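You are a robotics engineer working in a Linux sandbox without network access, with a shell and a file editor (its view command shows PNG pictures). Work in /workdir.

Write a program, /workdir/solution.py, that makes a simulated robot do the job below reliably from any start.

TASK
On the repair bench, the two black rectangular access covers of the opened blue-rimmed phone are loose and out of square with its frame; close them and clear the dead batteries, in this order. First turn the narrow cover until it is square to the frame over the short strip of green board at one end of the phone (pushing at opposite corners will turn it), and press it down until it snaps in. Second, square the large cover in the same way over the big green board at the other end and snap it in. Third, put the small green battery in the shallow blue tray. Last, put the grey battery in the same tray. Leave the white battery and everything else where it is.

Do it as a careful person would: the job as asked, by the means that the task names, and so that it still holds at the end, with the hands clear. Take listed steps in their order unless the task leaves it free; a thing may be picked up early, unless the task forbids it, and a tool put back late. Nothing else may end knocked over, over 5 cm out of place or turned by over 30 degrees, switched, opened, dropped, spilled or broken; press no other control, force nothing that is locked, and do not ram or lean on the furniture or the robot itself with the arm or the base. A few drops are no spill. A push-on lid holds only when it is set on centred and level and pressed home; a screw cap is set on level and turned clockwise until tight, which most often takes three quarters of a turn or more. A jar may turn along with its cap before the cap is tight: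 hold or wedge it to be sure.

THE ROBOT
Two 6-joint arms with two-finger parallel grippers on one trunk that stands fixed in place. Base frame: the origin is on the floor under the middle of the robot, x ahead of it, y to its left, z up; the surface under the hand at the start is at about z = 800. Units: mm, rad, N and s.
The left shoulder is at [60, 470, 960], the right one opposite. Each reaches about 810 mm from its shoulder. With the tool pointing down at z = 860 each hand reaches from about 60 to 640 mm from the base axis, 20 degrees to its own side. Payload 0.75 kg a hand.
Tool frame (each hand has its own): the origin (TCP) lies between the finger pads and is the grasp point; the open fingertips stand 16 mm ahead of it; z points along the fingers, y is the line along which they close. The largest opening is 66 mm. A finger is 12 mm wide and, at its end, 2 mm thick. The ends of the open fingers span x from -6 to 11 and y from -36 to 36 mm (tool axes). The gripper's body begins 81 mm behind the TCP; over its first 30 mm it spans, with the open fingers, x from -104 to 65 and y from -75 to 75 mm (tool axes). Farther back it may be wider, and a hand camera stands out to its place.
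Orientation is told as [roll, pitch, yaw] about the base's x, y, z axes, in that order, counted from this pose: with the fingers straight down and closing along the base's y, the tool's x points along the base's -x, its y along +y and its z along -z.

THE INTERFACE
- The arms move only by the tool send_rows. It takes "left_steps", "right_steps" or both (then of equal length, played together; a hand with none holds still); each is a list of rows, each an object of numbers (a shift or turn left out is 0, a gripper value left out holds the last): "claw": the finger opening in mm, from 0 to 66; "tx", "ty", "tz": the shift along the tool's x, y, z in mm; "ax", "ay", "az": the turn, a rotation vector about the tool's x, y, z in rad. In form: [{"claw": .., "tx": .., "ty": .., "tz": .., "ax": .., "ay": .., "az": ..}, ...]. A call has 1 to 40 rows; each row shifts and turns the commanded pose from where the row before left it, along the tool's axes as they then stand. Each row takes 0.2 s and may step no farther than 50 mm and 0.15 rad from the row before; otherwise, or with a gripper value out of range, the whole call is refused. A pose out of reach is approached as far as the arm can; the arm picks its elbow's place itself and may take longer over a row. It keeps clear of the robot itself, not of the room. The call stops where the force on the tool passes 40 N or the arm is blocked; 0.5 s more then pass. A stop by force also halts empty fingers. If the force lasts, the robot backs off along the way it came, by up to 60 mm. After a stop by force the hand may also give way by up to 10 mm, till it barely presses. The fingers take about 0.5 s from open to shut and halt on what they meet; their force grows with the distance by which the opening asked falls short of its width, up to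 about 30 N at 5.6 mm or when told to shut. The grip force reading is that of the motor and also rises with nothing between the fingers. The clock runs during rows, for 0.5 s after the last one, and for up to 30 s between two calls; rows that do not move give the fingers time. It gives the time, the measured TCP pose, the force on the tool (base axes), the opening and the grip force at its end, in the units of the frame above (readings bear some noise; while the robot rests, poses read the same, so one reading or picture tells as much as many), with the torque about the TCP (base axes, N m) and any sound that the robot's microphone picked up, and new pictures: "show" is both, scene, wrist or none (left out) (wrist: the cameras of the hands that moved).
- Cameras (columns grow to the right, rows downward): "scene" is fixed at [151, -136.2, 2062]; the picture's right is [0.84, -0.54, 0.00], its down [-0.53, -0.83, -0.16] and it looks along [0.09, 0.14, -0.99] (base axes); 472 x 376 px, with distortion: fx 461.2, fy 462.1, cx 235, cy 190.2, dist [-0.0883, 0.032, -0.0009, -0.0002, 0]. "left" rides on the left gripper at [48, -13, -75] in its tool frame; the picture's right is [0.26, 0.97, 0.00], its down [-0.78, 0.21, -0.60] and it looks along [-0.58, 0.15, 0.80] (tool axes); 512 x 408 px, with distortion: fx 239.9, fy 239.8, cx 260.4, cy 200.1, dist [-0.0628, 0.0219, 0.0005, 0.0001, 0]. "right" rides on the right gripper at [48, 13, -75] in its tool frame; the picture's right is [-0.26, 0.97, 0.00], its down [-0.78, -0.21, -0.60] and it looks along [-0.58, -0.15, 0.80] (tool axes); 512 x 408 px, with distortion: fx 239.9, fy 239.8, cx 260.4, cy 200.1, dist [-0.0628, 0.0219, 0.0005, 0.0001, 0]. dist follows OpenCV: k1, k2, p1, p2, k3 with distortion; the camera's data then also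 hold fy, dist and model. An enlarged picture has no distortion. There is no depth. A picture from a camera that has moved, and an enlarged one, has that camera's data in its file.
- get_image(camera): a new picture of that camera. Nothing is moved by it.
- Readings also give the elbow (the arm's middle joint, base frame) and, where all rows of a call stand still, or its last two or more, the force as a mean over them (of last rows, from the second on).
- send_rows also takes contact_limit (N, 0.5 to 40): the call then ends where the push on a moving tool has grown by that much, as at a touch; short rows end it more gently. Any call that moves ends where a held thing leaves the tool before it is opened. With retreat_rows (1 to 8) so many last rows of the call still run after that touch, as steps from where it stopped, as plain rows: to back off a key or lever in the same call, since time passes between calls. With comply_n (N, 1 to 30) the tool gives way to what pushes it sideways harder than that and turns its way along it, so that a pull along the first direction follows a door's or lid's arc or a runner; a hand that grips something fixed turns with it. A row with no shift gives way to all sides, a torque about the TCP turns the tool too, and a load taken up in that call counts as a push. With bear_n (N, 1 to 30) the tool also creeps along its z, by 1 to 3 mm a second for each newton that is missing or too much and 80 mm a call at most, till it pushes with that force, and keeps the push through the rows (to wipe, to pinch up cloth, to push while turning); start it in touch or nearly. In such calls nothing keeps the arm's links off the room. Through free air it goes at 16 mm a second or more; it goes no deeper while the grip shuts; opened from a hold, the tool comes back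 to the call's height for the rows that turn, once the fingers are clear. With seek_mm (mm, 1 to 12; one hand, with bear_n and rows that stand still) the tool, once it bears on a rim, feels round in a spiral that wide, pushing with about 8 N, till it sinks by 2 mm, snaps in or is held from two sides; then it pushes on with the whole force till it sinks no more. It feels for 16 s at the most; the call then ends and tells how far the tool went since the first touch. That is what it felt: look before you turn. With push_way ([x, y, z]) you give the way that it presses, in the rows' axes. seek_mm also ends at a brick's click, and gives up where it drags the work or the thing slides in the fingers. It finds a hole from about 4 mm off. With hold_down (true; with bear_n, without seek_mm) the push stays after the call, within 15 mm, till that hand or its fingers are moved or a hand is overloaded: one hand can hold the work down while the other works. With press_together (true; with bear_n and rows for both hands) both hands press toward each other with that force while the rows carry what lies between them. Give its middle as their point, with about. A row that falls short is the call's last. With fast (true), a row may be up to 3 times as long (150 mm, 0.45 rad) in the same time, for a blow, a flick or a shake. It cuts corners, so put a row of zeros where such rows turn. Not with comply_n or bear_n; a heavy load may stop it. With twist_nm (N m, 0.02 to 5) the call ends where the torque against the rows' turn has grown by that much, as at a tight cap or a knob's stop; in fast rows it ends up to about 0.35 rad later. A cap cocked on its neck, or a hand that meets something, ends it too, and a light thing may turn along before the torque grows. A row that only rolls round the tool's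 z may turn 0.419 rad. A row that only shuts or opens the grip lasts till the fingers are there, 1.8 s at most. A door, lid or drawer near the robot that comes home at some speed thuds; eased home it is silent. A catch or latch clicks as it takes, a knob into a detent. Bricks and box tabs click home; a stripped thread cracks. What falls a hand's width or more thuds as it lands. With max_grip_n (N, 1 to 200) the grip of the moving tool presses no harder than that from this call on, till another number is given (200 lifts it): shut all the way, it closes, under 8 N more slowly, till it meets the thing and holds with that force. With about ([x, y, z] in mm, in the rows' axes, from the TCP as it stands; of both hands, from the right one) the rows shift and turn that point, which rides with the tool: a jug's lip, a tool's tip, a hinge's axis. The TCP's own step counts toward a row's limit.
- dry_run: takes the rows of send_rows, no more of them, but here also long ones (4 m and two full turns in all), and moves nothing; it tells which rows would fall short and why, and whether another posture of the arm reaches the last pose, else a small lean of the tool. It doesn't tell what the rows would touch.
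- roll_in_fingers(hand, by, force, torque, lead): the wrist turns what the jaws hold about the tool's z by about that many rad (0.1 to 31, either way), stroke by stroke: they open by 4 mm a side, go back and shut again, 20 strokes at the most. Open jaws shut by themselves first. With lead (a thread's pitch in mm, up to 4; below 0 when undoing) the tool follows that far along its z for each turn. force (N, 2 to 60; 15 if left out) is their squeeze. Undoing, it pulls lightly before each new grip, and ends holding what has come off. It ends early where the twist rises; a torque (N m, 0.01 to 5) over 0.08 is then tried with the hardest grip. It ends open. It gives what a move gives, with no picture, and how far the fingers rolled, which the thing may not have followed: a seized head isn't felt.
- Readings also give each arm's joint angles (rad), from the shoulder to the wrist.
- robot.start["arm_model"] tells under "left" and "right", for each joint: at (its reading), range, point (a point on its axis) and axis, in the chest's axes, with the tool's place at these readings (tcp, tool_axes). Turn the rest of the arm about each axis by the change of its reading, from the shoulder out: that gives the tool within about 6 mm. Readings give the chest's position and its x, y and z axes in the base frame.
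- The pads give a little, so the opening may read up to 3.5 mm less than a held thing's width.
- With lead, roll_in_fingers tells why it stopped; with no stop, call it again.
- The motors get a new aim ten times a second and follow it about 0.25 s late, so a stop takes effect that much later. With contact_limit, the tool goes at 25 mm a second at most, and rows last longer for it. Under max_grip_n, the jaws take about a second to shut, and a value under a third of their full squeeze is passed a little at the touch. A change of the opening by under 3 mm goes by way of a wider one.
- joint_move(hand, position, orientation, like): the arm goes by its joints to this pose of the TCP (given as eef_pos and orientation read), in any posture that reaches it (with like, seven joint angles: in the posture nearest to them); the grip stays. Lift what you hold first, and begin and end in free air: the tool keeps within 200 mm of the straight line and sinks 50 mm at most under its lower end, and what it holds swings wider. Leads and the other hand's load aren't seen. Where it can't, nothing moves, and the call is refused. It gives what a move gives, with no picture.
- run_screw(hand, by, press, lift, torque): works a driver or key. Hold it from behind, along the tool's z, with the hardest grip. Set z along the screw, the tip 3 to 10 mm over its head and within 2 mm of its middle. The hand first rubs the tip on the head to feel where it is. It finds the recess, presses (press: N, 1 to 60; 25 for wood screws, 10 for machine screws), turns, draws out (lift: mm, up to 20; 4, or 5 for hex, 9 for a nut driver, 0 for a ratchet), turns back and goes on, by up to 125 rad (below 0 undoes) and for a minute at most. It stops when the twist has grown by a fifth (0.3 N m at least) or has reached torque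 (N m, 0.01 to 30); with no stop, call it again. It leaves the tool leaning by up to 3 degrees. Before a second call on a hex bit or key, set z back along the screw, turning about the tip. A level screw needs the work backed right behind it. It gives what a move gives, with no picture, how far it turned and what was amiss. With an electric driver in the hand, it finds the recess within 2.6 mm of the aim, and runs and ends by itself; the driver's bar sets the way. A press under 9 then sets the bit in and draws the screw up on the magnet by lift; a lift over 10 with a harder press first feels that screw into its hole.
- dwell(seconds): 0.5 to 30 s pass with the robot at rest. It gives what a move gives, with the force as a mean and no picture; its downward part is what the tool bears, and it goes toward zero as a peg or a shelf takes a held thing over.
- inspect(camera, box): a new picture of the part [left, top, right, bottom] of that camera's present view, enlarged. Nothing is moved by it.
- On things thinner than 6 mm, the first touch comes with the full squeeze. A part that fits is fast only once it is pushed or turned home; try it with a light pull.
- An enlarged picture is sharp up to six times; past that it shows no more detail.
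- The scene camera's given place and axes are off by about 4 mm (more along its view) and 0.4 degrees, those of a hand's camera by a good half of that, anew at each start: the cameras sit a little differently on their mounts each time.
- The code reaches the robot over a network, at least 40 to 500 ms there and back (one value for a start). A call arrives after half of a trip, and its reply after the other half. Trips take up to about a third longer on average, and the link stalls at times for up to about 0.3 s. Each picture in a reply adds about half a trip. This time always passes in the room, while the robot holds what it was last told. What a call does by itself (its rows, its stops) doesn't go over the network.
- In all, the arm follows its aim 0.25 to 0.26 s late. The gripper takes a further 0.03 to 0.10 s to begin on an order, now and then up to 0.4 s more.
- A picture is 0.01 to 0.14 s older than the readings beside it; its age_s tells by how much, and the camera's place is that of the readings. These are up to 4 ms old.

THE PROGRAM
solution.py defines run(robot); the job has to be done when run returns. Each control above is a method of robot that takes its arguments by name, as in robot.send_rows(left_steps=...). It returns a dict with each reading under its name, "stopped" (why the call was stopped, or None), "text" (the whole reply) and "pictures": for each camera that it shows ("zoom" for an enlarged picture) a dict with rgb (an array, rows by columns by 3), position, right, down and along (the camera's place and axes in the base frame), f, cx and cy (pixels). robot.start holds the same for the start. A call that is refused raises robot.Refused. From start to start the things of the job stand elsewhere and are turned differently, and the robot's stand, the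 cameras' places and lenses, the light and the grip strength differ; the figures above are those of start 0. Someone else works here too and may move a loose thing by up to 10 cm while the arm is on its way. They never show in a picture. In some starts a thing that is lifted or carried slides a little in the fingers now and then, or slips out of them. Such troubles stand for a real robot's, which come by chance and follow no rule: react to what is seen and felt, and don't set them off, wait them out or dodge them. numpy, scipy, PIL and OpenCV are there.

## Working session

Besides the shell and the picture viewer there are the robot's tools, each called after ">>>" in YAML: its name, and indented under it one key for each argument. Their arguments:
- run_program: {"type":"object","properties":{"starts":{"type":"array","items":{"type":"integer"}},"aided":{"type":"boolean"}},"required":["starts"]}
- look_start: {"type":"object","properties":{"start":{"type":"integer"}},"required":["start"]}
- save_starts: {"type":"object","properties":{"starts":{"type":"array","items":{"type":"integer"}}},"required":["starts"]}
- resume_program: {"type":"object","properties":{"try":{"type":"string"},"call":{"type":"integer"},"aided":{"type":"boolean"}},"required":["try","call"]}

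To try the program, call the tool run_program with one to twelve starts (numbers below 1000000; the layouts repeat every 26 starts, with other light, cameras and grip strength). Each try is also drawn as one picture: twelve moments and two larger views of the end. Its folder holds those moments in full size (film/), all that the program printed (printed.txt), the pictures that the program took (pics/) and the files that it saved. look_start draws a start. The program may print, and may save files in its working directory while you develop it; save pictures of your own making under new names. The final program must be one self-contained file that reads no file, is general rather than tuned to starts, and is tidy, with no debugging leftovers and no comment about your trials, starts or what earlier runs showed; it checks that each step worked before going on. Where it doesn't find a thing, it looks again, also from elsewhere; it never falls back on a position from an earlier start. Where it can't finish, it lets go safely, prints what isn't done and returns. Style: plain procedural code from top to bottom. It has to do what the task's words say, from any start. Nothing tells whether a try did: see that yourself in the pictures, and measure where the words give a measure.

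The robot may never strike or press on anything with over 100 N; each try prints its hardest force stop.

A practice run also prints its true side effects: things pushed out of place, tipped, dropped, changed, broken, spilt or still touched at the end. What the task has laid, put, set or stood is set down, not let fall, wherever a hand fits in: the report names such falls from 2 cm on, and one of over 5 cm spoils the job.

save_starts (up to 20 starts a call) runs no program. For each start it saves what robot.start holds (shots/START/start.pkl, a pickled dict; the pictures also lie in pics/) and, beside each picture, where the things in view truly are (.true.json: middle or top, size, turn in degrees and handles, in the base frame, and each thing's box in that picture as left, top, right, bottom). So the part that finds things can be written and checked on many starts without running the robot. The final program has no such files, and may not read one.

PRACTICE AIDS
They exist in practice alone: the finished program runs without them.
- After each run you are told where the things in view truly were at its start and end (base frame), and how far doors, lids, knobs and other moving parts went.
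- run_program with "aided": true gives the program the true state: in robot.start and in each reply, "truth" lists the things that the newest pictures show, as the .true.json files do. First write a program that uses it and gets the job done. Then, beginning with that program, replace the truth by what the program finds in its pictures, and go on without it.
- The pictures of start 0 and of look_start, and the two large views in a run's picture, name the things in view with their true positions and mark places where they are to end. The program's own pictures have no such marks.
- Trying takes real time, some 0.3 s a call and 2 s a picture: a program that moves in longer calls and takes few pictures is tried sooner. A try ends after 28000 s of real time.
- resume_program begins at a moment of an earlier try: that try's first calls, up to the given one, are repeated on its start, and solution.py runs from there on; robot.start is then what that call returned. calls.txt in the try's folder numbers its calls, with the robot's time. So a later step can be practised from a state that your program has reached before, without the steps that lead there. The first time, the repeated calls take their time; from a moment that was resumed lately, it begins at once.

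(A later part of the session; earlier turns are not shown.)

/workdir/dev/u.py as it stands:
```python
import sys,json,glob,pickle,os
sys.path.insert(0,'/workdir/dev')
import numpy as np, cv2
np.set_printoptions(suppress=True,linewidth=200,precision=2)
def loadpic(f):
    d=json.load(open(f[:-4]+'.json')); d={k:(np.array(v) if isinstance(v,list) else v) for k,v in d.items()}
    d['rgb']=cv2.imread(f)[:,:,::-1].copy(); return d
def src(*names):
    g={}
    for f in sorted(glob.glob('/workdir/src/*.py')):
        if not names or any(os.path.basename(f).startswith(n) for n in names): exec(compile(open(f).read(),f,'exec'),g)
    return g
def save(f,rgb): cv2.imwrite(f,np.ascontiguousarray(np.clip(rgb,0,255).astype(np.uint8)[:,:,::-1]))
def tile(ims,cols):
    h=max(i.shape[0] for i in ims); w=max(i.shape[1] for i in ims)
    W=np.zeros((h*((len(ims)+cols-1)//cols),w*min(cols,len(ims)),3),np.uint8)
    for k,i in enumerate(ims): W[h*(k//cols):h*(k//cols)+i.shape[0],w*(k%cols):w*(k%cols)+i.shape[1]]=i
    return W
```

View /workdir/dev/ends_a.png

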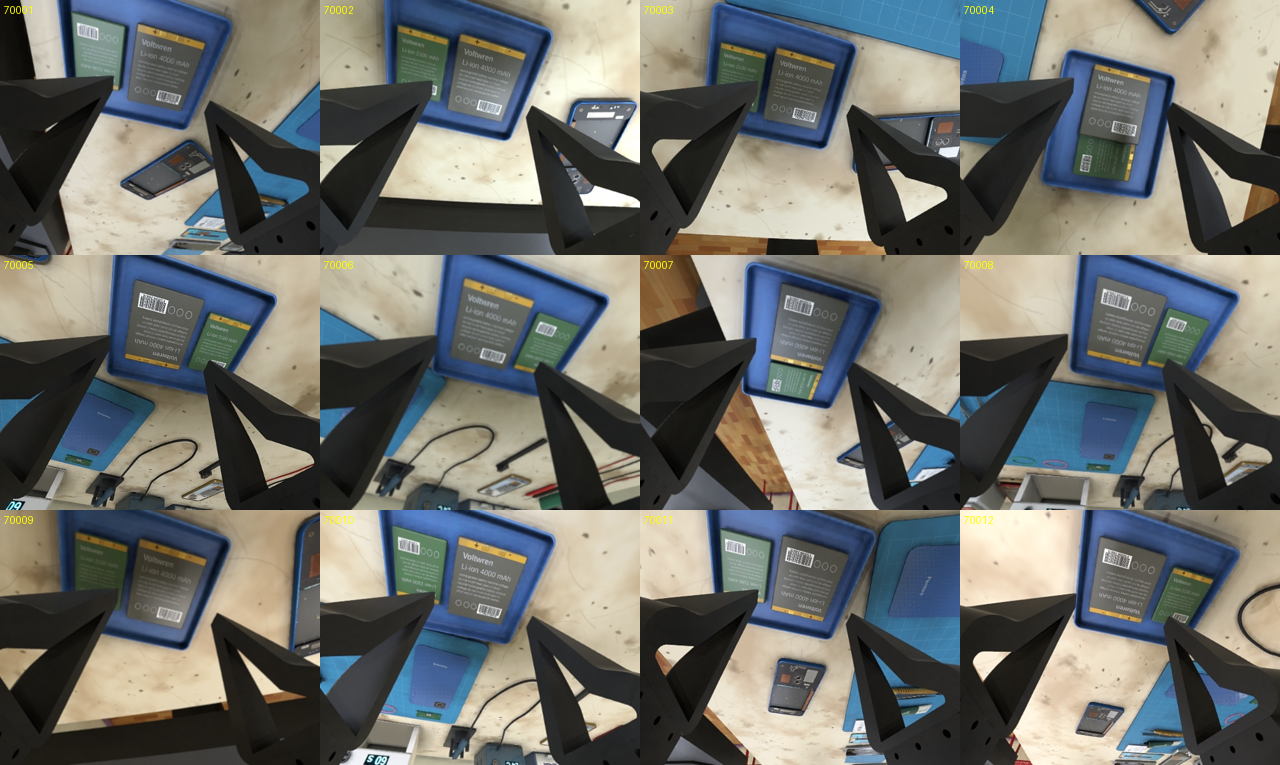

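>>> run_program:
  starts: [70013,70014,70015,70016,70017,70018,70019]

```text
start 70013: the program ran to its end; ended at 307 s after 133 calls; force stops 0; side effects: none; picture: runs/052_start70013/film.png
truly, at the start (base frame, mm): blue opened phone middle [339.0, -104.0, 804.0], turned -127.0 degrees; old green battery middle [353.0, 17.0, 802.0], turned -4.0 degrees; shallow blue tray middle [470.0, 60.0, 806.0], turned -90.0 degrees; worn grey battery middle [283.0, 214.0, 802.0], turned -13.0 degrees; board cover middle [373.0, -149.0, 809.0], turned -61.0 degrees; speaker cover middle [299.0, -75.0, 806.0], turned -161.0 degrees; board brush middle [620.0, 305.0, 807.0], turned -90.0 degrees; long tweezers middle [639.0, -153.0, 807.0], turned -88.0 degrees; red probe lead middle [498.0, 559.0, 802.0]; new white battery middle [600.0, -270.0, 806.0], turned -90.0 degrees; black probe lead middle [526.0, 560.0, 802.0]; iron cord middle [707.0, 203.0, 807.0]; brass precision screwdriver middle [635.0, -129.0, 809.0], turned -94.0 degrees; full glue tube middle [648.0, -205.0, 812.0], turned -90.0 degrees; work board middle [665.0, -100.0, 802.0], turned -90.0 degrees; blue back cover middle [645.0, 50.0, 805.0], turned -93.0 degrees
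truly, at the end (base frame, mm): blue opened phone middle [338.0, -104.0, 804.0], turned -126.0 degrees; old green battery middle [433.0, 59.0, 806.0], turned 0.0 degrees; shallow blue tray middle [473.0, 57.0, 806.0], turned -90.0 degrees; worn grey battery middle [493.0, 56.0, 806.0], turned 0.0 degrees; red probe lead middle [498.0, 559.0, 802.0]; black probe lead middle [526.0, 560.0, 802.0]; board cover middle [376.0, -132.0, 805.0], turned -126.0 degrees; tool drawer middle [437.0, 461.0, 669.0], slid to 0.0 (shut 0.0, open 340.0); new white battery middle [600.0, -270.0, 806.0], turned -90.0 degrees; silver phone middle [640.0, -455.0, 804.0], turned -87.0 degrees; replacement display middle [640.0, -365.0, 801.0], turned -90.0 degrees; board brush middle [620.0, 305.0, 807.0], turned -90.0 degrees; blue cleaning cloth middle [644.0, -568.0, 801.0]; speaker cover middle [285.0, -65.0, 805.0], turned -126.0 degrees; full glue tube middle [648.0, -205.0, 812.0], turned -90.0 degrees
truly, parts that move: tool drawer slides from 0 (shut) to 340 (open) mm: 0 at the start, 0 to 0 on the way, 0 at the end; display drawer slides from 0 (shut) to 340 (open) mm: 0 at the start, 0 to 0 on the way, 0 at the end
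All done.

start 70014: the program ran to its end; ended at 237 s after 127 calls; force stops 0; side effects: none; picture: runs/052_start70014/film.png
truly, at the start (base frame, mm): blue opened phone middle [429.0, -106.0, 804.0], turned -61.0 degrees; old green battery middle [402.0, 136.0, 802.0], turned -102.0 degrees; shallow blue tray middle [511.0, 96.0, 806.0], turned -177.0 degrees; worn grey battery middle [418.0, 228.0, 802.0], turned 7.0 degrees; speaker cover middle [386.0, -130.0, 806.0], turned -96.0 degrees; board cover middle [484.0, -94.0, 809.0], turned 5.0 degrees; long tweezers middle [689.0, -153.0, 807.0], turned -88.0 degrees; new white battery middle [650.0, -270.0, 806.0], turned -90.0 degrees; brass precision screwdriver middle [685.0, -129.0, 809.0], turned -94.0 degrees; full glue tube middle [698.0, -205.0, 812.0], turned -90.0 degrees; work board middle [715.0, -100.0, 802.0], turned -90.0 degrees; blue back cover middle [695.0, 50.0, 805.0], turned -93.0 degrees
truly, at the end (base frame, mm): blue opened phone middle [426.0, -107.0, 804.0], turned -61.0 degrees; old green battery middle [510.0, 135.0, 806.0], turned -87.0 degrees; shallow blue tray middle [513.0, 96.0, 806.0], turned -177.0 degrees; worn grey battery middle [514.0, 76.0, 806.0], turned -87.0 degrees; speaker cover middle [368.0, -139.0, 805.0], turned -62.0 degrees; new white battery middle [650.0, -270.0, 806.0], turned -90.0 degrees; silver phone middle [690.0, -455.0, 804.0], turned -87.0 degrees; replacement display middle [690.0, -365.0, 801.0], turned -90.0 degrees; board cover middle [468.0, -84.0, 805.0], turned -62.0 degrees; blue cleaning cloth middle [694.0, -568.0, 801.0]
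truly, parts that move: tool drawer slides from 0 (shut) to 340 (open) mm: 0 at the start, 0 to 0 on the way, 0 at the end; ultraviolet curing lamp key slides from 0 (shut) to 2 (open) mm: -0 at the start, -0 to -0 on the way, -0 at the end
All done.

start 70015: the program ran to its end; ended at 279 s after 129 calls; force stops 1, the hardest at 40 N; side effects: none; picture: runs/052_start70015/film.png
truly, at the start (base frame, mm): blue opened phone middle [474.0, -135.0, 804.0], turned -77.0 degrees; old green battery middle [381.0, -8.0, 802.0], turned 21.0 degrees; shallow blue tray middle [519.0, 39.0, 806.0], turned 4.0 degrees; worn grey battery middle [492.0, 205.0, 802.0], turned 91.0 degrees; speaker cover middle [426.0, -146.0, 806.0], turned -112.0 degrees; board cover middle [530.0, -139.0, 809.0], turned -12.0 degrees; long tweezers middle [689.0, -153.0, 807.0], turned -88.0 degrees; new white battery middle [650.0, -270.0, 806.0], turned -90.0 degrees; brass precision screwdriver middle [685.0, -129.0, 809.0], turned -94.0 degrees; blue back cover middle [695.0, 50.0, 805.0], turned -93.0 degrees; full glue tube middle [698.0, -205.0, 812.0], turned -90.0 degrees; work board middle [715.0, -100.0, 802.0], turned -90.0 degrees; board brush middle [670.0, 305.0, 807.0], turned -90.0 degrees
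truly, at the end (base frame, mm): blue opened phone middle [473.0, -135.0, 804.0], turned -77.0 degrees; old green battery middle [517.0, 76.0, 806.0], turned -86.0 degrees; shallow blue tray middle [519.0, 38.0, 806.0], turned 4.0 degrees; worn grey battery middle [516.0, 41.0, 810.0], turned -25.0 degrees; red probe lead middle [548.0, 559.0, 802.0]; black probe lead middle [576.0, 560.0, 802.0]; speaker cover middle [409.0, -150.0, 805.0], turned -77.0 degrees; new white battery middle [650.0, -270.0, 806.0], turned -90.0 degrees; board cover middle [519.0, -125.0, 805.0], turned -77.0 degrees; silver phone middle [690.0, -455.0, 804.0], turned -87.0 degrees; replacement display middle [690.0, -365.0, 801.0], turned -90.0 degrees; board brush middle [670.0, 305.0, 807.0], turned -90.0 degrees; blue cleaning cloth middle [694.0, -568.0, 801.0]
truly, parts that move: tool drawer slides from 0 (shut) to 340 (open) mm: 0 at the start, 0 to 0 on the way, 0 at the end
Setback: the left hand stopped in row 4 (left hand): the force on the tool passed its limit at 40 N (the readings are from after the stop).
All done.

start 70016: the program ran to its end; ended at 224 s after 114 calls; force stops 0; side effects: none; picture: runs/052_start70016/film.png
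truly, at the start (base frame, mm): blue opened phone middle [364.0, -90.0, 804.0], turned 149.0 degrees; old green battery middle [245.0, 93.0, 802.0], turned -75.0 degrees; shallow blue tray middle [408.0, 92.0, 806.0], turned -104.0 degrees; worn grey battery middle [289.0, 310.0, 802.0], turned -74.0 degrees; speaker cover middle [388.0, -48.0, 806.0], turned 115.0 degrees; board cover middle [322.0, -128.0, 809.0], turned -145.0 degrees; long tweezers middle [589.0, -103.0, 807.0], turned -88.0 degrees; brass precision screwdriver middle [585.0, -79.0, 809.0], turned -94.0 degrees; blue back cover middle [595.0, 100.0, 805.0], turned -93.0 degrees; work board middle [615.0, -50.0, 802.0], turned -90.0 degrees; board brush middle [570.0, 355.0, 807.0], turned -90.0 degrees; new white battery middle [550.0, -220.0, 806.0], turned -90.0 degrees; full glue tube middle [598.0, -155.0, 812.0], turned -90.0 degrees; iron cord middle [657.0, 253.0, 807.0]
truly, at the end (base frame, mm): blue opened phone middle [362.0, -92.0, 804.0], turned 149.0 degrees; old green battery middle [371.0, 98.0, 806.0], turned -14.0 degrees; shallow blue tray middle [407.0, 89.0, 806.0], turned -104.0 degrees; worn grey battery middle [430.0, 83.0, 806.0], turned -104.0 degrees; red probe lead middle [448.0, 609.0, 802.0]; black probe lead middle [476.0, 610.0, 802.0]; board brush middle [570.0, 355.0, 807.0], turned -90.0 degrees; silver phone middle [590.0, -405.0, 804.0], turned -87.0 degrees; replacement display middle [590.0, -315.0, 801.0], turned -90.0 degrees; blue cleaning cloth middle [594.0, -518.0, 801.0]; new white battery middle [550.0, -220.0, 806.0], turned -90.0 degrees; board cover middle [338.0, -132.0, 805.0], turned 149.0 degrees; tool drawer middle [387.0, 511.0, 669.0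], slid to 0.0 (shut 0.0, open 340.0); iron cord middle [657.0, 253.0, 807.0]; full glue tube middle [598.0, -155.0, 812.0], turned -90.0 degrees; gold phone chassis middle [720.0, 445.0, 803.0], turned -90.0 degrees
truly, parts that move: tool drawer slides from 0 (shut) to 340 (open) mm: 0 at the start, 0 to 0 on the way, 0 at the end
All done.

start 70017: the program ran to its end; ended at 249 s after 114 calls; force stops 0; side effects: none; picture: runs/052_start70017/film.png
truly, at the start (base frame, mm): blue opened phone middle [436.0, -137.0, 804.0], turned -117.0 degrees; old green battery middle [330.0, 38.0, 802.0], turned -165.0 degrees; shallow blue tray middle [547.0, 195.0, 806.0], turned -3.0 degrees; worn grey battery middle [386.0, 223.0, 802.0], turned 47.0 degrees; speaker cover middle [392.0, -116.0, 806.0], turned -151.0 degrees; board cover middle [477.0, -176.0, 809.0], turned -51.0 degrees; long tweezers middle [689.0, -153.0, 807.0], turned -88.0 degrees; brass precision screwdriver middle [685.0, -129.0, 809.0], turned -94.0 degrees; blue back cover middle [695.0, 50.0, 805.0], turned -93.0 degrees; new white battery middle [650.0, -270.0, 806.0], turned -90.0 degrees; work board middle [715.0, -100.0, 802.0], turned -90.0 degrees; full glue tube middle [698.0, -205.0, 812.0], turned -90.0 degrees
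truly, at the end (base frame, mm): blue opened phone middle [435.0, -137.0, 804.0], turned -117.0 degrees; old green battery middle [549.0, 231.0, 806.0], turned -94.0 degrees; shallow blue tray middle [547.0, 195.0, 806.0], turned -3.0 degrees; worn grey battery middle [546.0, 172.0, 806.0], turned -94.0 degrees; red probe lead middle [548.0, 559.0, 802.0]; black probe lead middle [576.0, 560.0, 802.0]; board cover middle [477.0, -158.0, 805.0], turned -117.0 degrees; speaker cover middle [376.0, -107.0, 805.0], turned -116.0 degrees; tool drawer middle [487.0, 461.0, 669.0], slid to 0.0 (shut 0.0, open 340.0); new white battery middle [650.0, -270.0, 806.0], turned -90.0 degrees; board brush middle [670.0, 305.0, 807.0], turned -90.0 degrees; silver phone middle [690.0, -455.0, 804.0], turned -87.0 degrees; replacement display middle [690.0, -365.0, 801.0], turned -90.0 degrees
truly, parts that move: tool drawer slides from 0 (shut) to 340 (open) mm: 0 at the start, 0 to 0 on the way, 0 at the end; soldering station key slides from 0 (shut) to 2 (open) mm: -0 at the start, -0 to -0 on the way, -0 at the end; display drawer slides from 0 (shut) to 340 (open) mm: 0 at the start, 0 to 0 on the way, 0 at the end
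All done.

start 70018: the program ran to its end; ended at 314 s after 137 calls; force stops 0; side effects: none; picture: runs/052_start70018/film.png
truly, at the start (base frame, mm): blue opened phone middle [371.0, -143.0, 804.0], turned -90.0 degrees; old green battery middle [284.0, -15.0, 802.0], turned -110.0 degrees; shallow blue tray middle [463.0, 74.0, 806.0], turned -174.0 degrees; worn grey battery middle [320.0, 174.0, 802.0], turned -10.0 degrees; speaker cover middle [322.0, -144.0, 806.0], turned -124.0 degrees; board cover middle [425.0, -159.0, 809.0], turned -24.0 degrees; board brush middle [620.0, 255.0, 807.0], turned -90.0 degrees; long tweezers middle [639.0, -203.0, 807.0], turned -88.0 degrees; brass precision screwdriver middle [635.0, -179.0, 809.0], turned -94.0 degrees; blue back cover middle [645.0, 0.0, 805.0], turned -93.0 degrees; red probe lead middle [498.0, 509.0, 802.0]; work board middle [665.0, -150.0, 802.0], turned -90.0 degrees; iron cord middle [707.0, 153.0, 807.0]; new white battery middle [600.0, -320.0, 806.0], turned -90.0 degrees; black probe lead middle [526.0, 510.0, 802.0]; tool drawer middle [437.0, 411.0, 669.0], slid to 0.0 (shut 0.0, open 340.0)
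truly, at the end (base frame, mm): blue opened phone middle [369.0, -143.0, 804.0], turned -90.0 degrees; old green battery middle [461.0, 111.0, 806.0], turned -85.0 degrees; shallow blue tray middle [463.0, 74.0, 806.0], turned -174.0 degrees; worn grey battery middle [469.0, 55.0, 809.0], turned 5.0 degrees; red probe lead middle [498.0, 509.0, 802.0]; black probe lead middle [526.0, 510.0, 802.0]; new white battery middle [600.0, -320.0, 806.0], turned -90.0 degrees; speaker cover middle [303.0, -143.0, 805.0], turned -90.0 degrees; board cover middle [416.0, -143.0, 805.0], turned -90.0 degrees; tool drawer middle [437.0, 411.0, 669.0], slid to 0.0 (shut 0.0, open 340.0); replacement display middle [640.0, -415.0, 801.0], turned -90.0 degrees; silver phone middle [640.0, -505.0, 804.0], turned -87.0 degrees; board brush middle [620.0, 255.0, 807.0], turned -90.0 degrees; full glue tube middle [648.0, -255.0, 812.0], turned -90.0 degrees; long tweezers middle [639.0, -203.0, 807.0], turned -88.0 degrees; blue cleaning cloth middle [644.0, -618.0, 801.0]
truly, parts that move: tool drawer slides from 0 (shut) to 340 (open) mm: 0 at the start, 0 to 0 on the way, 0 at the end; display drawer slides from 0 (shut) to 340 (open) mm: 0 at the start, 0 to 0 on the way, 0 at the end
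Setback: the left hand stopped in row 10 (left hand): the held thing left the tool.
Setback: the left hand stopped in row 8 (left hand): the held thing left the tool.
All done.

start 70019: the program ran to its end; ended at 435 s after 206 calls; force stops 0; side effects: none; picture: runs/052_start70019/film.png
truly, at the start (base frame, mm): blue opened phone middle [460.0, -101.0, 804.0], turned 18.0 degrees; old green battery middle [345.0, 51.0, 802.0], turned -1.0 degrees; shallow blue tray middle [513.0, 109.0, 806.0], turned -94.0 degrees; worn grey battery middle [356.0, 205.0, 802.0], turned -135.0 degrees; board cover middle [458.0, -44.0, 809.0], turned 84.0 degrees; speaker cover middle [476.0, -147.0, 806.0], turned -16.0 degrees; long tweezers middle [689.0, -153.0, 807.0], turned -88.0 degrees; brass precision screwdriver middle [685.0, -129.0, 809.0], turned -94.0 degrees; new white battery middle [650.0, -270.0, 806.0], turned -90.0 degrees; blue back cover middle [695.0, 50.0, 805.0], turned -93.0 degrees; work board middle [715.0, -100.0, 802.0], turned -90.0 degrees; full glue tube middle [698.0, -205.0, 812.0], turned -90.0 degrees; board brush middle [670.0, 305.0, 807.0], turned -90.0 degrees
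truly, at the end (base frame, mm): blue opened phone middle [460.0, -103.0, 804.0], turned 19.0 degrees; old green battery middle [475.0, 110.0, 806.0], turned -4.0 degrees; shallow blue tray middle [513.0, 107.0, 806.0], turned -94.0 degrees; worn grey battery middle [533.0, 104.0, 806.0], turned -4.0 degrees; red probe lead middle [548.0, 559.0, 802.0]; black probe lead middle [576.0, 560.0, 802.0]; speaker cover middle [482.0, -165.0, 805.0], turned 19.0 degrees; tool drawer middle [487.0, 461.0, 669.0], slid to 0.0 (shut 0.0, open 340.0); new white battery middle [650.0, -270.0, 806.0], turned -90.0 degrees; silver phone middle [690.0, -455.0, 804.0], turned -87.0 degrees; replacement display middle [690.0, -365.0, 801.0], turned -90.0 degrees; board brush middle [670.0, 305.0, 807.0], turned -90.0 degrees; board cover middle [445.0, -58.0, 805.0], turned 19.0 degrees
truly, parts that move: tool drawer slides from 0 (shut) to 340 (open) mm: 0 at the start, 0 to 0 on the way, 0 at the end
Setback: the right hand stopped in row 10 (right hand): the held thing left the tool.
Setback: the left hand stopped in row 10 (left hand): the held thing left the tool.
Setback: the left hand stopped in row 13 (left hand): the held thing left the tool.
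Setback: the grey battery has moved.
All done.
```

>>> run_program:
  starts: [70020,70021,70022,70023,70024,70025,70026]

```text
start 70020: the program ran to its end; ended at 248 s after 121 calls; force stops 0; side effects: none; picture: runs/053_start70020/film.png
truly, at the start (base frame, mm): blue opened phone middle [435.0, -120.0, 804.0], turned -133.0 degrees; old green battery middle [326.0, 135.0, 802.0], turned -164.0 degrees; shallow blue tray middle [463.0, 123.0, 806.0], turned -82.0 degrees; worn grey battery middle [368.0, 240.0, 802.0], turned -92.0 degrees; speaker cover middle [399.0, -87.0, 806.0], turned -168.0 degrees; board cover middle [464.0, -169.0, 809.0], turned -67.0 degrees; long tweezers middle [639.0, -153.0, 807.0], turned -88.0 degrees; blue back cover middle [645.0, 50.0, 805.0], turned -93.0 degrees; brass precision screwdriver middle [635.0, -129.0, 809.0], turned -94.0 degrees; work board middle [665.0, -100.0, 802.0], turned -90.0 degrees; full glue tube middle [648.0, -205.0, 812.0], turned -90.0 degrees; new white battery middle [600.0, -270.0, 806.0], turned -90.0 degrees
truly, at the end (base frame, mm): blue opened phone middle [434.0, -121.0, 804.0], turned -133.0 degrees; old green battery middle [424.0, 117.0, 806.0], turned -173.0 degrees; shallow blue tray middle [464.0, 120.0, 806.0], turned -82.0 degrees; worn grey battery middle [486.0, 123.0, 806.0], turned -83.0 degrees; red probe lead middle [498.0, 559.0, 802.0]; black probe lead middle [526.0, 560.0, 802.0]; board cover middle [469.0, -153.0, 805.0], turned -133.0 degrees; new white battery middle [600.0, -270.0, 806.0], turned -90.0 degrees; silver phone middle [640.0, -455.0, 804.0], turned -87.0 degrees; replacement display middle [640.0, -365.0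, 801.0], turned -90.0 degrees; board brush middle [620.0, 305.0, 807.0], turned -90.0 degrees; blue cleaning cloth middle [644.0, -568.0, 801.0]; speaker cover middle [385.0, -76.0, 805.0], turned -133.0 degrees; full glue tube middle [648.0, -205.0, 812.0], turned -90.0 degrees
truly, parts that move: tool drawer slides from 0 (shut) to 340 (open) mm: 0 at the start, 0 to 0 on the way, 0 at the end; multimeter dial turns from 0 (shut) to 60 (open) degrees: 0 at the start, 0 to 0 on the way, 0 at the end
All done.

start 70021: the program ran to its end; ended at 228 s after 114 calls; force stops 0; side effects: none; picture: runs/053_start70021/film.png
truly, at the start (base frame, mm): blue opened phone middle [416.0, -117.0, 804.0], turned 94.0 degrees; old green battery middle [304.0, -14.0, 802.0], turned 174.0 degrees; shallow blue tray middle [460.0, 50.0, 806.0], turned -174.0 degrees; worn grey battery middle [329.0, 256.0, 802.0], turned -41.0 degrees; board cover middle [361.0, -104.0, 809.0], turned 160.0 degrees; speaker cover middle [465.0, -113.0, 806.0], turned 59.0 degrees; long tweezers middle [639.0, -153.0, 807.0], turned -88.0 degrees; new white battery middle [600.0, -270.0, 806.0], turned -90.0 degrees; brass precision screwdriver middle [635.0, -129.0, 809.0], turned -94.0 degrees; full glue tube middle [648.0, -205.0, 812.0], turned -90.0 degrees; work board middle [665.0, -100.0, 802.0], turned -90.0 degrees; blue back cover middle [645.0, 50.0, 805.0], turned -93.0 degrees
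truly, at the end (base frame, mm): blue opened phone middle [415.0, -118.0, 804.0], turned 94.0 degrees; old green battery middle [457.0, 86.0, 806.0], turned -84.0 degrees; shallow blue tray middle [462.0, 48.0, 806.0], turned -174.0 degrees; worn grey battery middle [464.0, 25.0, 806.0], turned 6.0 degrees; red probe lead middle [498.0, 559.0, 802.0]; black probe lead middle [526.0, 560.0, 802.0]; board cover middle [368.0, -122.0, 805.0], turned 94.0 degrees; new white battery middle [600.0, -270.0, 806.0], turned -90.0 degrees; silver phone middle [640.0, -455.0, 804.0], turned -87.0 degrees; board brush middle [620.0, 305.0, 807.0], turned -90.0 degrees; replacement display middle [640.0, -365.0, 801.0], turned -90.0 degrees; speaker cover middle [481.0, -114.0, 805.0], turned 94.0 degrees; blue cleaning cloth middle [644.0, -568.0, 801.0]; full glue tube middle [648.0, -205.0, 812.0], turned -90.0 degrees
truly, parts that move: tool drawer slides from 0 (shut) to 340 (open) mm: 0 at the start, 0 to 0 on the way, 0 at the end
Setback: the right hand stopped in row 8 (right hand): the held thing left the tool.
All done.

start 70022: the program ran to its end; ended at 245 s after 118 calls; force stops 0; side effects: none; picture: runs/053_start70022/film.png
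truly, at the start (base frame, mm): blue opened phone middle [431.0, -85.0, 804.0], turned 26.0 degrees; old green battery middle [295.0, 14.0, 802.0], turned -110.0 degrees; shallow blue tray middle [478.0, 106.0, 806.0], turned 1.0 degrees; worn grey battery middle [284.0, 209.0, 802.0], turned 39.0 degrees; board cover middle [421.0, -29.0, 809.0], turned 92.0 degrees; speaker cover middle [453.0, -128.0, 806.0], turned -8.0 degrees; new white battery middle [600.0, -220.0, 806.0], turned -90.0 degrees; long tweezers middle [639.0, -103.0, 807.0], turned -88.0 degrees; brass precision screwdriver middle [635.0, -79.0, 809.0], turned -94.0 degrees
truly, at the end (base frame, mm): blue opened phone middle [430.0, -86.0, 804.0], turned 27.0 degrees; old green battery middle [477.0, 143.0, 806.0], turned -88.0 degrees; shallow blue tray middle [478.0, 106.0, 806.0], turned 1.0 degrees; worn grey battery middle [480.0, 82.0, 806.0], turned -179.0 degrees; board brush middle [620.0, 355.0, 807.0], turned -90.0 degrees; silver phone middle [640.0, -405.0, 804.0], turned -87.0 degrees; speaker cover middle [460.0, -145.0, 805.0], turned 27.0 degrees; tool drawer middle [437.0, 511.0, 669.0], slid to 0.0 (shut 0.0, open 340.0); replacement display middle [640.0, -315.0, 801.0], turned -90.0 degrees; blue cleaning cloth middle [644.0, -518.0, 801.0]; new white battery middle [600.0, -220.0, 806.0], turned -90.0 degrees
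truly, parts that move: tool drawer slides from 0 (shut) to 340 (open) mm: 0 at the start, 0 to 0 on the way, 0 at the end
All done.

start 70023: the program ran to its end; ended at 246 s after 132 calls; force stops 0; side effects: none; picture: runs/053_start70023/film.png
truly, at the start (base frame, mm): blue opened phone middle [374.0, -131.0, 804.0], turned 122.0 degrees; old green battery middle [309.0, 23.0, 802.0], turned -94.0 degrees; shallow blue tray middle [452.0, 40.0, 806.0], turned 64.0 degrees; worn grey battery middle [359.0, 197.0, 802.0], turned 21.0 degrees; board cover middle [319.0, -146.0, 809.0], turned -172.0 degrees; speaker cover middle [415.0, -105.0, 806.0], turned 87.0 degrees; long tweezers middle [639.0, -153.0, 807.0], turned -88.0 degrees; new white battery middle [600.0, -270.0, 806.0], turned -90.0 degrees; brass precision screwdriver middle [635.0, -129.0, 809.0], turned -94.0 degrees; full glue tube middle [648.0, -205.0, 812.0], turned -90.0 degrees; work board middle [665.0, -100.0, 802.0], turned -90.0 degrees; blue back cover middle [645.0, 50.0, 805.0], turned -93.0 degrees; board brush middle [620.0, 305.0, 807.0], turned -90.0 degrees
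truly, at the end (base frame, mm): blue opened phone middle [378.0, -131.0, 804.0], turned 123.0 degrees; old green battery middle [419.0, 55.0, 806.0], turned -26.0 degrees; shallow blue tray middle [451.0, 39.0, 806.0], turned 64.0 degrees; worn grey battery middle [477.0, 26.0, 806.0], turned -27.0 degrees; red probe lead middle [498.0, 559.0, 802.0]; board cover middle [338.0, -157.0, 805.0], turned 123.0 degrees; tool drawer middle [437.0, 461.0, 669.0], slid to 0.0 (shut 0.0, open 340.0); new white battery middle [600.0, -270.0, 806.0], turned -90.0 degrees; board brush middle [620.0, 305.0, 807.0], turned -90.0 degrees; silver phone middle [640.0, -455.0, 804.0], turned -87.0 degrees; replacement display middle [640.0, -365.0, 801.0], turned -90.0 degrees; speaker cover middle [433.0, -95.0, 805.0], turned 124.0 degrees; blue cleaning cloth middle [644.0, -568.0, 801.0]; full glue tube middle [648.0, -205.0, 812.0], turned -90.0 degrees
truly, parts that move: tool drawer slides from 0 (shut) to 340 (open) mm: 0 at the start, 0 to 0 on the way, 0 at the end; display drawer slides from 0 (shut) to 340 (open) mm: 0 at the start, 0 to 0 on the way, 0 at the end
Setback: the right hand stopped in row 1 (right hand): the held thing left the tool.
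Setback: the left hand stopped in row 9 (left hand): the held thing left the tool.
All done.

start 70024: the program ran to its end; ended at 339 s after 155 calls; force stops 0; side effects: none; picture: runs/053_start70024/film.png
truly, at the start (base frame, mm): blue opened phone middle [362.0, -139.0, 804.0], turned 54.0 degrees; old green battery middle [308.0, 51.0, 802.0], turned -87.0 degrees; shallow blue tray middle [464.0, 28.0, 806.0], turned 8.0 degrees; worn grey battery middle [294.0, 185.0, 802.0], turned 50.0 degrees; board cover middle [328.0, -94.0, 809.0], turned 120.0 degrees; speaker cover middle [402.0, -167.0, 806.0], turned 19.0 degrees; long tweezers middle [639.0, -153.0, 807.0], turned -88.0 degrees; new white battery middle [600.0, -270.0, 806.0], turned -90.0 degrees; brass precision screwdriver middle [635.0, -129.0, 809.0], turned -94.0 degrees; full glue tube middle [648.0, -205.0, 812.0], turned -90.0 degrees; work board middle [665.0, -100.0, 802.0], turned -90.0 degrees; blue back cover middle [645.0, 50.0, 805.0], turned -93.0 degrees; board brush middle [620.0, 305.0, 807.0], turned -90.0 degrees; replacement display middle [640.0, -365.0, 801.0], turned -90.0 degrees
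truly, at the end (base frame, mm): blue opened phone middle [362.0, -139.0, 804.0], turned 54.0 degrees; old green battery middle [461.0, 64.0, 806.0], turned -83.0 degrees; shallow blue tray middle [468.0, 28.0, 806.0], turned 8.0 degrees; worn grey battery middle [470.0, 2.0, 806.0], turned -173.0 degrees; red probe lead middle [498.0, 559.0, 802.0]; black probe lead middle [526.0, 560.0, 802.0]; speaker cover middle [416.0, -178.0, 805.0], turned 54.0 degrees; tool drawer middle [437.0, 461.0, 669.0], slid to 0.0 (shut 0.0, open 340.0); silver phone middle [640.0, -455.0, 804.0], turned -87.0 degrees; new white battery middle [600.0, -270.0, 806.0], turned -90.0 degrees; board brush middle [620.0, 305.0, 807.0], turned -90.0 degrees; replacement display middle [640.0, -365.0, 801.0], turned -90.0 degrees; board cover middle [324.0, -111.0, 805.0], turned 54.0 degrees; blue cleaning cloth middle [644.0, -568.0, 801.0]; full glue tube middle [648.0, -205.0, 812.0], turned -90.0 degrees
truly, parts that move: tool drawer slides from 0 (shut) to 340 (open) mm: 0 at the start, 0 to 0 on the way, 0 at the end; display drawer slides from 0 (shut) to 340 (open) mm: 0 at the start, 0 to 0 on the way, 0 at the end
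All done.

start 70025: the program ran to its end; ended at 219 s after 122 calls; force stops 0; side effects: none; picture: runs/053_start70025/film.png
truly, at the start (base frame, mm): blue opened phone middle [427.0, -140.0, 804.0], turned 160.0 degrees; old green battery middle [224.0, 97.0, 802.0], turned 176.0 degrees; shallow blue tray middle [348.0, 48.0, 806.0], turned 67.0 degrees; worn grey battery middle [298.0, 197.0, 802.0], turned -69.0 degrees; board cover middle [393.0, -186.0, 809.0], turned -134.0 degrees; speaker cover middle [443.0, -94.0, 806.0], turned 126.0 degrees; long tweezers middle [589.0, -153.0, 807.0], turned -88.0 degrees; brass precision screwdriver middle [585.0, -129.0, 809.0], turned -94.0 degrees; new white battery middle [550.0, -270.0, 806.0], turned -90.0 degrees; work board middle [615.0, -100.0, 802.0], turned -90.0 degrees; full glue tube middle [598.0, -205.0, 812.0], turned -90.0 degrees; blue back cover middle [595.0, 50.0, 805.0], turned -93.0 degrees; orange opening pick middle [699.0, -157.0, 804.0], turned -70.0 degrees; rubber band middle [710.0, -105.0, 805.0]; board brush middle [570.0, 305.0, 807.0], turned -90.0 degrees; replacement display middle [590.0, -365.0, 801.0], turned -90.0 degrees
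truly, at the end (base frame, mm): blue opened phone middle [427.0, -139.0, 804.0], turned 160.0 degrees; old green battery middle [312.0, 62.0, 806.0], turned 157.0 degrees; shallow blue tray middle [348.0, 48.0, 806.0], turned 67.0 degrees; worn grey battery middle [369.0, 38.0, 806.0], turned -114.0 degrees; red probe lead middle [448.0, 559.0, 802.0]; black probe lead middle [476.0, 560.0, 802.0]; board cover middle [411.0, -184.0, 805.0], turned 160.0 degrees; silver phone middle [590.0, -455.0, 804.0], turned -87.0 degrees; new white battery middle [550.0, -270.0, 806.0], turned -90.0 degrees; replacement display middle [590.0, -365.0, 801.0], turned -90.0 degrees; board brush middle [570.0, 305.0, 807.0], turned -90.0 degrees; tool drawer middle [387.0, 461.0, 669.0], slid to 0.0 (shut 0.0, open 340.0); blue cleaning cloth middle [594.0, -568.0, 801.0]; multimeter dial middle [652.0, 600.0, 835.0], turned to 0.0 degrees (shut 0.0, open 60.0); full glue tube middle [598.0, -205.0, 812.0], turned -90.0 degrees; red probe middle [691.0, 495.0, 805.0], turned 90.0 degrees
truly, parts that move: tool drawer slides from 0 (shut) to 340 (open) mm: 0 at the start, 0 to 0 on the way, 0 at the end; multimeter dial turns from 0 (shut) to 60 (open) degrees: 0 at the start, 0 to 0 on the way, 0 at the end
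All done.

start 70026: the program ran to its end; ended at 743 s after 324 calls; force stops 0; side effects: none; picture: runs/053_start70026/film.png
truly, at the start (base frame, mm): blue opened phone middle [362.0, -185.0, 804.0], turned 127.0 degrees; old green battery middle [336.0, -41.0, 802.0], turned 117.0 degrees; shallow blue tray middle [470.0, 10.0, 806.0], turned -90.0 degrees; worn grey battery middle [305.0, 64.0, 802.0], turned -2.0 degrees; board cover middle [309.0, -204.0, 809.0], turned -167.0 degrees; speaker cover middle [401.0, -155.0, 806.0], turned 92.0 degrees; new white battery middle [600.0, -320.0, 806.0], turned -90.0 degrees; long tweezers middle [639.0, -203.0, 807.0], turned -88.0 degrees; full glue tube middle [648.0, -255.0, 812.0], turned -90.0 degrees; board brush middle [620.0, 255.0, 807.0], turned -90.0 degrees; brass precision screwdriver middle [635.0, -179.0, 809.0], turned -94.0 degrees; blue back cover middle [645.0, 0.0, 805.0], turned -93.0 degrees; work board middle [665.0, -150.0, 802.0], turned -90.0 degrees; replacement display middle [640.0, -415.0, 801.0], turned -90.0 degrees; iron cord middle [707.0, 153.0, 807.0]; tool drawer middle [437.0, 411.0, 669.0], slid to 0.0 (shut 0.0, open 340.0)
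truly, at the end (base frame, mm): blue opened phone middle [361.0, -185.0, 804.0], turned 127.0 degrees; old green battery middle [429.0, 12.0, 806.0], turned 180.0 degrees; shallow blue tray middle [472.0, 11.0, 806.0], turned -90.0 degrees; worn grey battery middle [377.0, 26.0, 809.0], turned 0.0 degrees; red probe lead middle [498.0, 509.0, 802.0]; black probe lead middle [526.0, 510.0, 802.0]; board cover middle [323.0, -213.0, 805.0], turned 127.0 degrees; new white battery middle [600.0, -320.0, 806.0], turned -90.0 degrees; speaker cover middle [414.0, -145.0, 805.0], turned 127.0 degrees; tool drawer middle [437.0, 411.0, 669.0], slid to 0.0 (shut 0.0, open 340.0); replacement display middle [640.0, -415.0, 801.0], turned -90.0 degrees; silver phone middle [640.0, -505.0, 804.0], turned -87.0 degrees; board brush middle [620.0, 255.0, 807.0], turned -90.0 degrees; full glue tube middle [648.0, -255.0, 812.0], turned -90.0 degrees; multimeter dial middle [702.0, 550.0, 835.0], turned to 0.0 degrees (shut 0.0, open 60.0); long tweezers middle [639.0, -203.0, 807.0], turned -88.0 degrees
truly, parts that move: tool drawer slides from 0 (shut) to 340 (open) mm: 0 at the start, 0 to 0 on the way, 0 at the end; multimeter dial turns from 0 (shut) to 60 (open) degrees: 0 at the start, 0 to 0 on the way, 0 at the end
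Setback: the right hand stopped in row 11 (right hand): the held thing left the tool.
Setback: the green battery is not in the fingers.
Setback: the left hand stopped in row 13 (left hand): the held thing left the tool.
Setback: cannot find the grey battery.
Setback: cannot find the grey battery.
Setback: cannot find the grey battery.
Setback: cannot find the grey battery.
Setback: cannot find the grey battery.
Setback: cannot find the grey battery.
Setback: cannot find the grey battery.
Not done: grey battery
```

```bash
cd /workdir && ls runs/053_start70026/pics | grep png | awk '{printf "%s ",$0} END {print ""}' | cut -c1-1500; grep -v "get_image" runs/053_start70026/calls.txt | sed -n '75,125p' | cut -c1-150 | awk '{printf "%s | ",$0} END {print ""}'; cat dev/rp.py
```

```text
000_left.png 000_right.png 000_scene.png 004_zoom.png 007_right.png 010_right.png 012_right.png 020_right.png 024_right.png 030_right.png 032_right.png 039_right.png 042_right.png 045_right.png 047_right.png 063_right.png 066_right.png 068_right.png 077_right.png 079_right.png 085_right.png 091_right.png 093_right.png 104_right.png 106_right.png 113_right.png 116_right.png 120_left.png 122_left.png 124_left.png 138_left.png 140_left.png 143_left.png 145_left.png 154_left.png 158_left.png 160_left.png 166_left.png 168_left.png 171_left.png 173_left.png 175_left.png 190_left.png 192_left.png 194_zoom.png 197_left.png 199_left.png 202_right.png 206_left.png 208_left.png 210_left.png 212_left.png 215_left.png 217_left.png 219_left.png 221_zoom.png 224_left.png 226_left.png 229_right.png 233_left.png 235_left.png 237_left.png 239_left.png 241_left.png 243_left.png 246_left.png 248_zoom.png 250_left.png 252_left.png 255_right.png 259_left.png 261_left.png 263_left.png 265_left.png 267_left.png 269_left.png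 272_left.png 274_zoom.png 276_left.png 278_left.png 281_right.png 285_left.png 287_left.png 289_left.png 291_left.png 293_left.png 295_left.png 297_left.png 300_zoom.png 302_left.png 304_left.png 307_right.png 311_left.png 313_left.png 315_left.png 317_left.png 319_left.png 321_left.png 323_left.png 325_zoom.png 328_left.png 330_left.png 333_right.png 336_left.png 338_left.png 340_left.png 343_left.png 345_left.png 347_left.png 349_left.png 351_zoom.png 353_left.png 355_left.png 
101 203.7 s send_rows | 102 206.1 s send_rows | 103 207.6 s send_rows | 104 209.3 s send_rows | 105 210.2 s send_rows | 106 213.6 s send_rows | 107 215.0 s send_rows | 108 216.5 s send_rows | 109 217.9 s send_rows | 110 219.6 s send_rows | 112 228.5 s send_rows | 114 233.5 s send_rows | 116 235.8 s send_rows | 118 238.2 s send_rows | 119 240.7 s send_rows | 120 243.1 s send_rows | 121 244.6 s send_rows | 122 245.9 s send_rows | 123 246.7 s send_rows | 124 248.0 s send_rows | 126 251.5 s send_rows | 127 254.0 s send_rows | 128 256.5 s send_rows | 130 259.5 s send_rows | 132 261.1 s send_rows | 133 262.8 s send_rows | 134 264.3 s send_rows | 135 265.4 s send_rows | 137 273.5 s send_rows | 139 279.3 s send_rows | 141 288.6 s send_rows | 143 290.8 s send_rows | 145 292.6 s send_rows | 146 295.1 s send_rows | 147 296.6 s send_rows | 148 298.2 s send_rows | 149 299.1 s send_rows | 150 302.3 s send_rows | 151 303.8 s send_rows | 152 305.3 s send_rows | 153 306.3 s send_rows | 154 308.8 s send_rows | 155 311.3 s send_rows | 156 316.5 s send_rows | 158 321.5 s send_rows | 160 327.4 s send_rows | 161 327.6 s inspect | 162 337.9 s send_rows | 164 341.0 s send_rows | 166 345.4 s send_rows | 167 347.9 s send_rows | 
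# replay helper: rebuild the views of a run
from u import *
import time
globals().update(src())
def sh(p): return None if p is None else np.r_[p[:3,3],np.degrees(Rotation.from_matrix(p[:3,:3]).as_euler('xyz'))].round(1)
def rundir(s): return sorted(glob.glob(f'/workdir/runs/*_start{s}'))[-1] if '_' not in str(s) else f'/workdir/runs/{s}'
class Rb:
    def __init__(s,pic): s.pic=pic
    def get_image(s,camera): return {'pictures':{camera:s.pic}}
def state(s,n):
    d=rundir(s)
    for k,b in pickle.load(open(d+'/seen.pkl','rb')):
        if k==n:
            arm,th,name=pickle.loads(b); T=make_things(); arm.setdefault('seen at',np.full(6,9.0))
            if int(os.path.basename(d)[:3])<=26: tp=arm['read']@arm['tip']; note_error(arm,frame(tp[:3,3]+arm['shift'],arm['spin']@tp[:3,:3]))
            pass
            for k in th: T[k].update(th[k])
            rec=pickle.load(open(d+'/rec.pkl','rb')); i=sum(r[0] in('get_image','inspect') for r in rec[:n])-1
            f=sorted((x for x in glob.glob(d+'/pics/*.png') if '/000_' not in x),key=lambda x:int(os.path.basename(x).split('_')[0])); arm['robot']=Rb(loadpic(f[i]))
            return arm,T,[t for t in T.values() if t['name']==name][0]
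def calls(s): return [k for k,b in pickle.load(open(rundir(s)+'/seen.pkl','rb'))]
def draw(view,items,k=2,camera=None):
    pic=view['picture']; im=cv2.resize(pic['rgb'],None,fx=k,fy=k,interpolation=cv2.INTER_CUBIC)
    for t,pose in items:
        pts,px,n=edge_points(pic,inverse(view['pose'] if camera is None else camera)@pose,t['model']); vis=in_view(view,pts[None])[0]
        off,cl=np.where(t['model'][:,6]>0,*(edge_offsets(i,px,n,1.5) for i in shades(pic,t)))
        for p,v,o,c in zip(px,vis,off,cl):
            q=np.round((p+0.5)*k-0.5).astype(int)
            if 0<=q[0]<im.shape[1]-1 and 0<=q[1]<im.shape[0]-1: im[q[1]:q[1]+2,q[0]:q[0]+2]=(0,0,255) if not v else (0,255,0) if c>0.3 and abs(o)<1.05 else (255,0,0)
    return im
if __name__=='__main__':
    ims=[]
    for a in sys.argv[1:]:
        s,n=a.split(':'); arm,T,t=state(s,int(n)); ok=see(arm,T,t); v=hand_view(arm)
        b=T[t['base']] if t['base'] and rides_on(t,T[t['base']]) else None
        im=draw(v,[(x,x['pose']) for x in (b,t) if x is not None and x['pose'] is not None],k=1.5)
        cv2.putText(im,a,(5,20),0,0.7,(255,255,0),2); ims.append(im[:480]); print(a,ok)
    save("dev/m.png",cv2.resize(tile(ims,2),None,fx=0.8,fy=0.8,interpolation=cv2.INTER_AREA))
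```

View /workdir/runs/053_start70026/film.png

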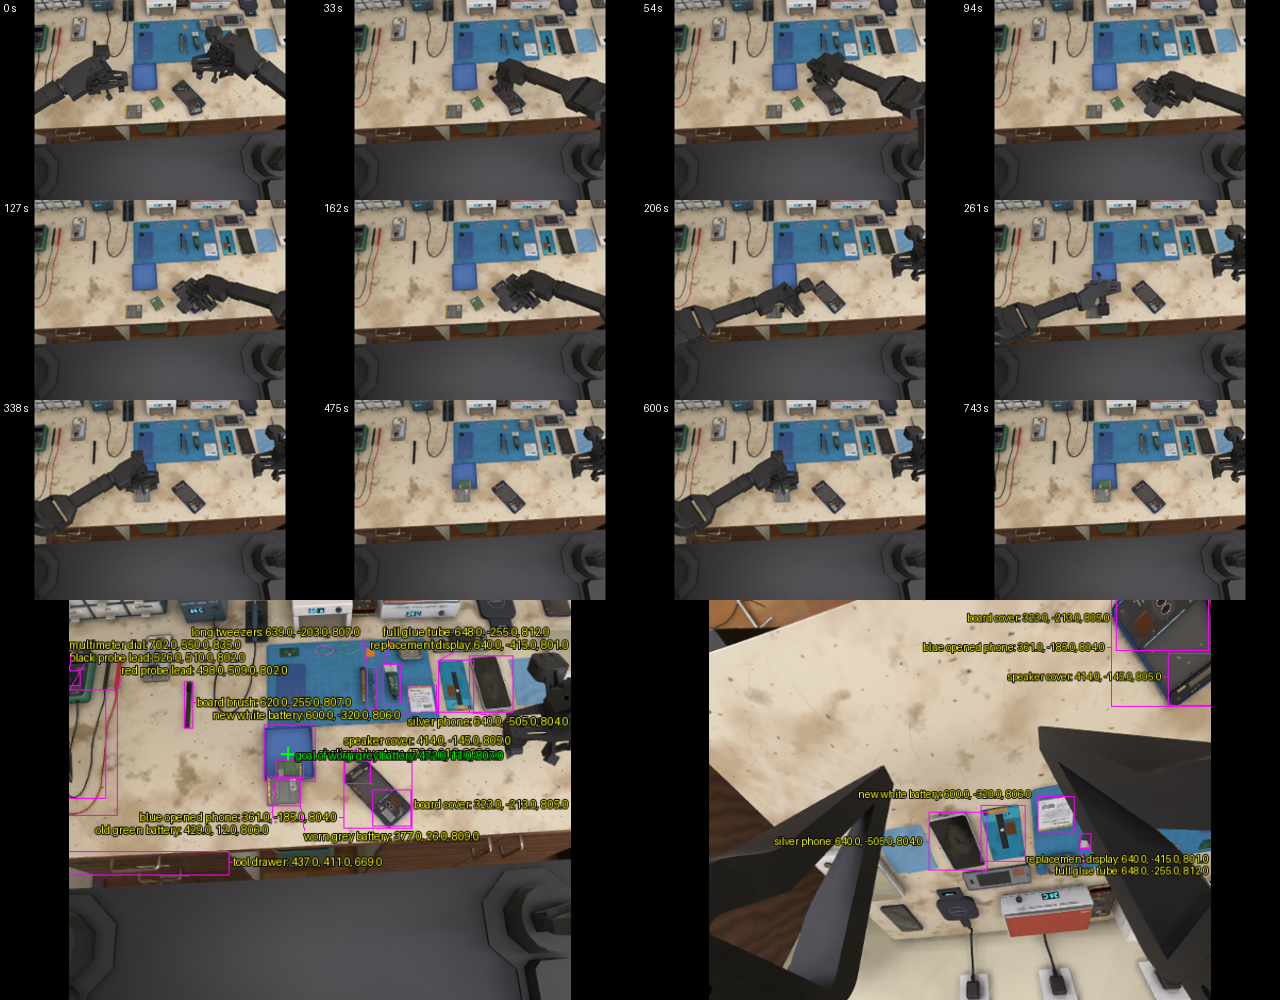

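```bash
cd /workdir && python3 - <<'EOF'
from PIL import Image, ImageDraw
d='runs/053_start70026/pics/'
names=['190_left','192_left','194_zoom','197_left','202_right','206_left']
W=Image.new('RGB',(1290,686))
for i,n in enumerate(names):
    im=Image.open(d+n+'.png').convert('RGB').resize((430,343)); ImageDraw.Draw(im).text((4,4),n,fill=(255,255,0)); W.paste(im,((i%3)*430,(i//3)*343))
W.save('dev/m.png')
EOF
cat dev/u.py | head -40
```

```text
import sys,json,glob,pickle,os
sys.path.insert(0,'/workdir/dev')
import numpy as np, cv2
np.set_printoptions(suppress=True,linewidth=200,precision=2)
def loadpic(f):
    d=json.load(open(f[:-4]+'.json')); d={k:(np.array(v) if isinstance(v,list) else v) for k,v in d.items()}
    d['rgb']=cv2.imread(f)[:,:,::-1].copy(); return d
def src(*names):
    g={}
    for f in sorted(glob.glob('/workdir/src/*.py')):
        if not names or any(os.path.basename(f).startswith(n) for n in names): exec(compile(open(f).read(),f,'exec'),g)
    return g
def save(f,rgb): cv2.imwrite(f,np.ascontiguousarray(np.clip(rgb,0,255).astype(np.uint8)[:,:,::-1]))
def tile(ims,cols):
    h=max(i.shape[0] for i in ims); w=max(i.shape[1] for i in ims)
    W=np.zeros((h*((len(ims)+cols-1)//cols),w*min(cols,len(ims)),3),np.uint8)
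    for k,i in enumerate(ims): W[h*(k//cols):h*(k//cols)+i.shape[0],w*(k%cols):w*(k%cols)+i.shape[1]]=i
    return W
```

View /workdir/dev/m.png

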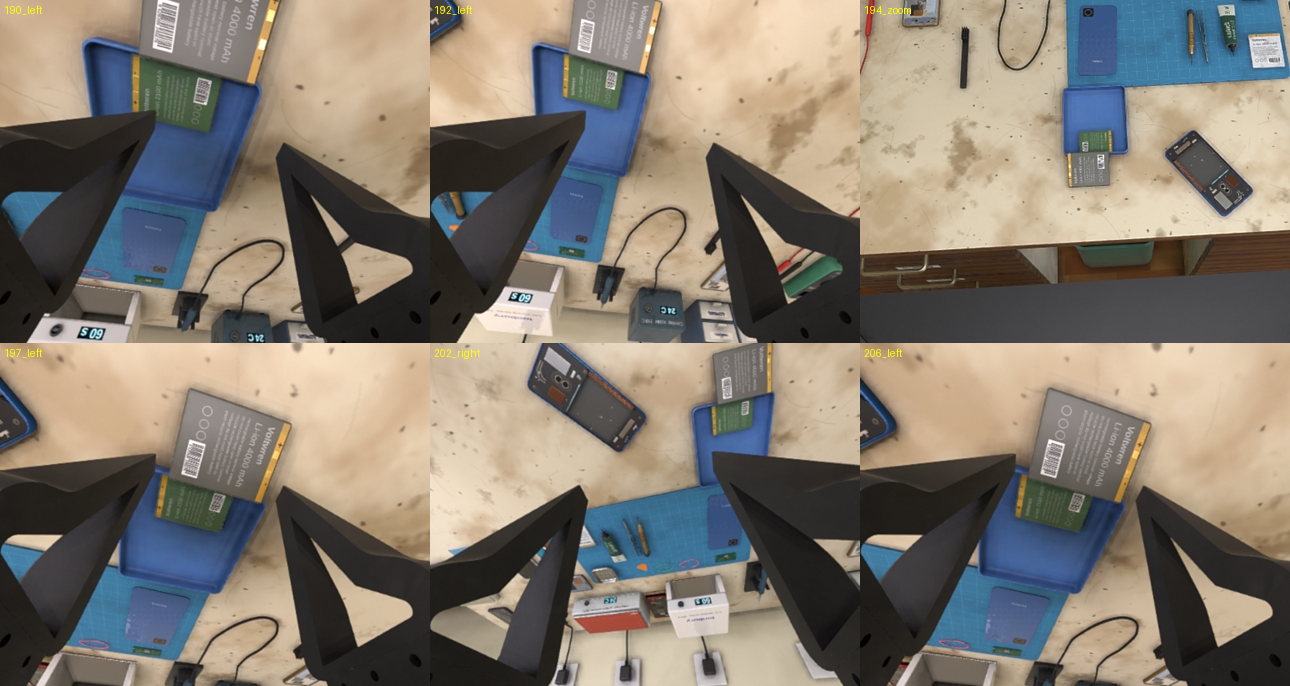

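>>> save_starts:
  starts: [70026,70015]

```text
shots/70026: start.pkl, pics/000_scene.true.json, pics/000_right.true.json, pics/000_left.true.json
shots/70015: start.pkl, pics/000_scene.true.json, pics/000_right.true.json, pics/000_left.true.json
```

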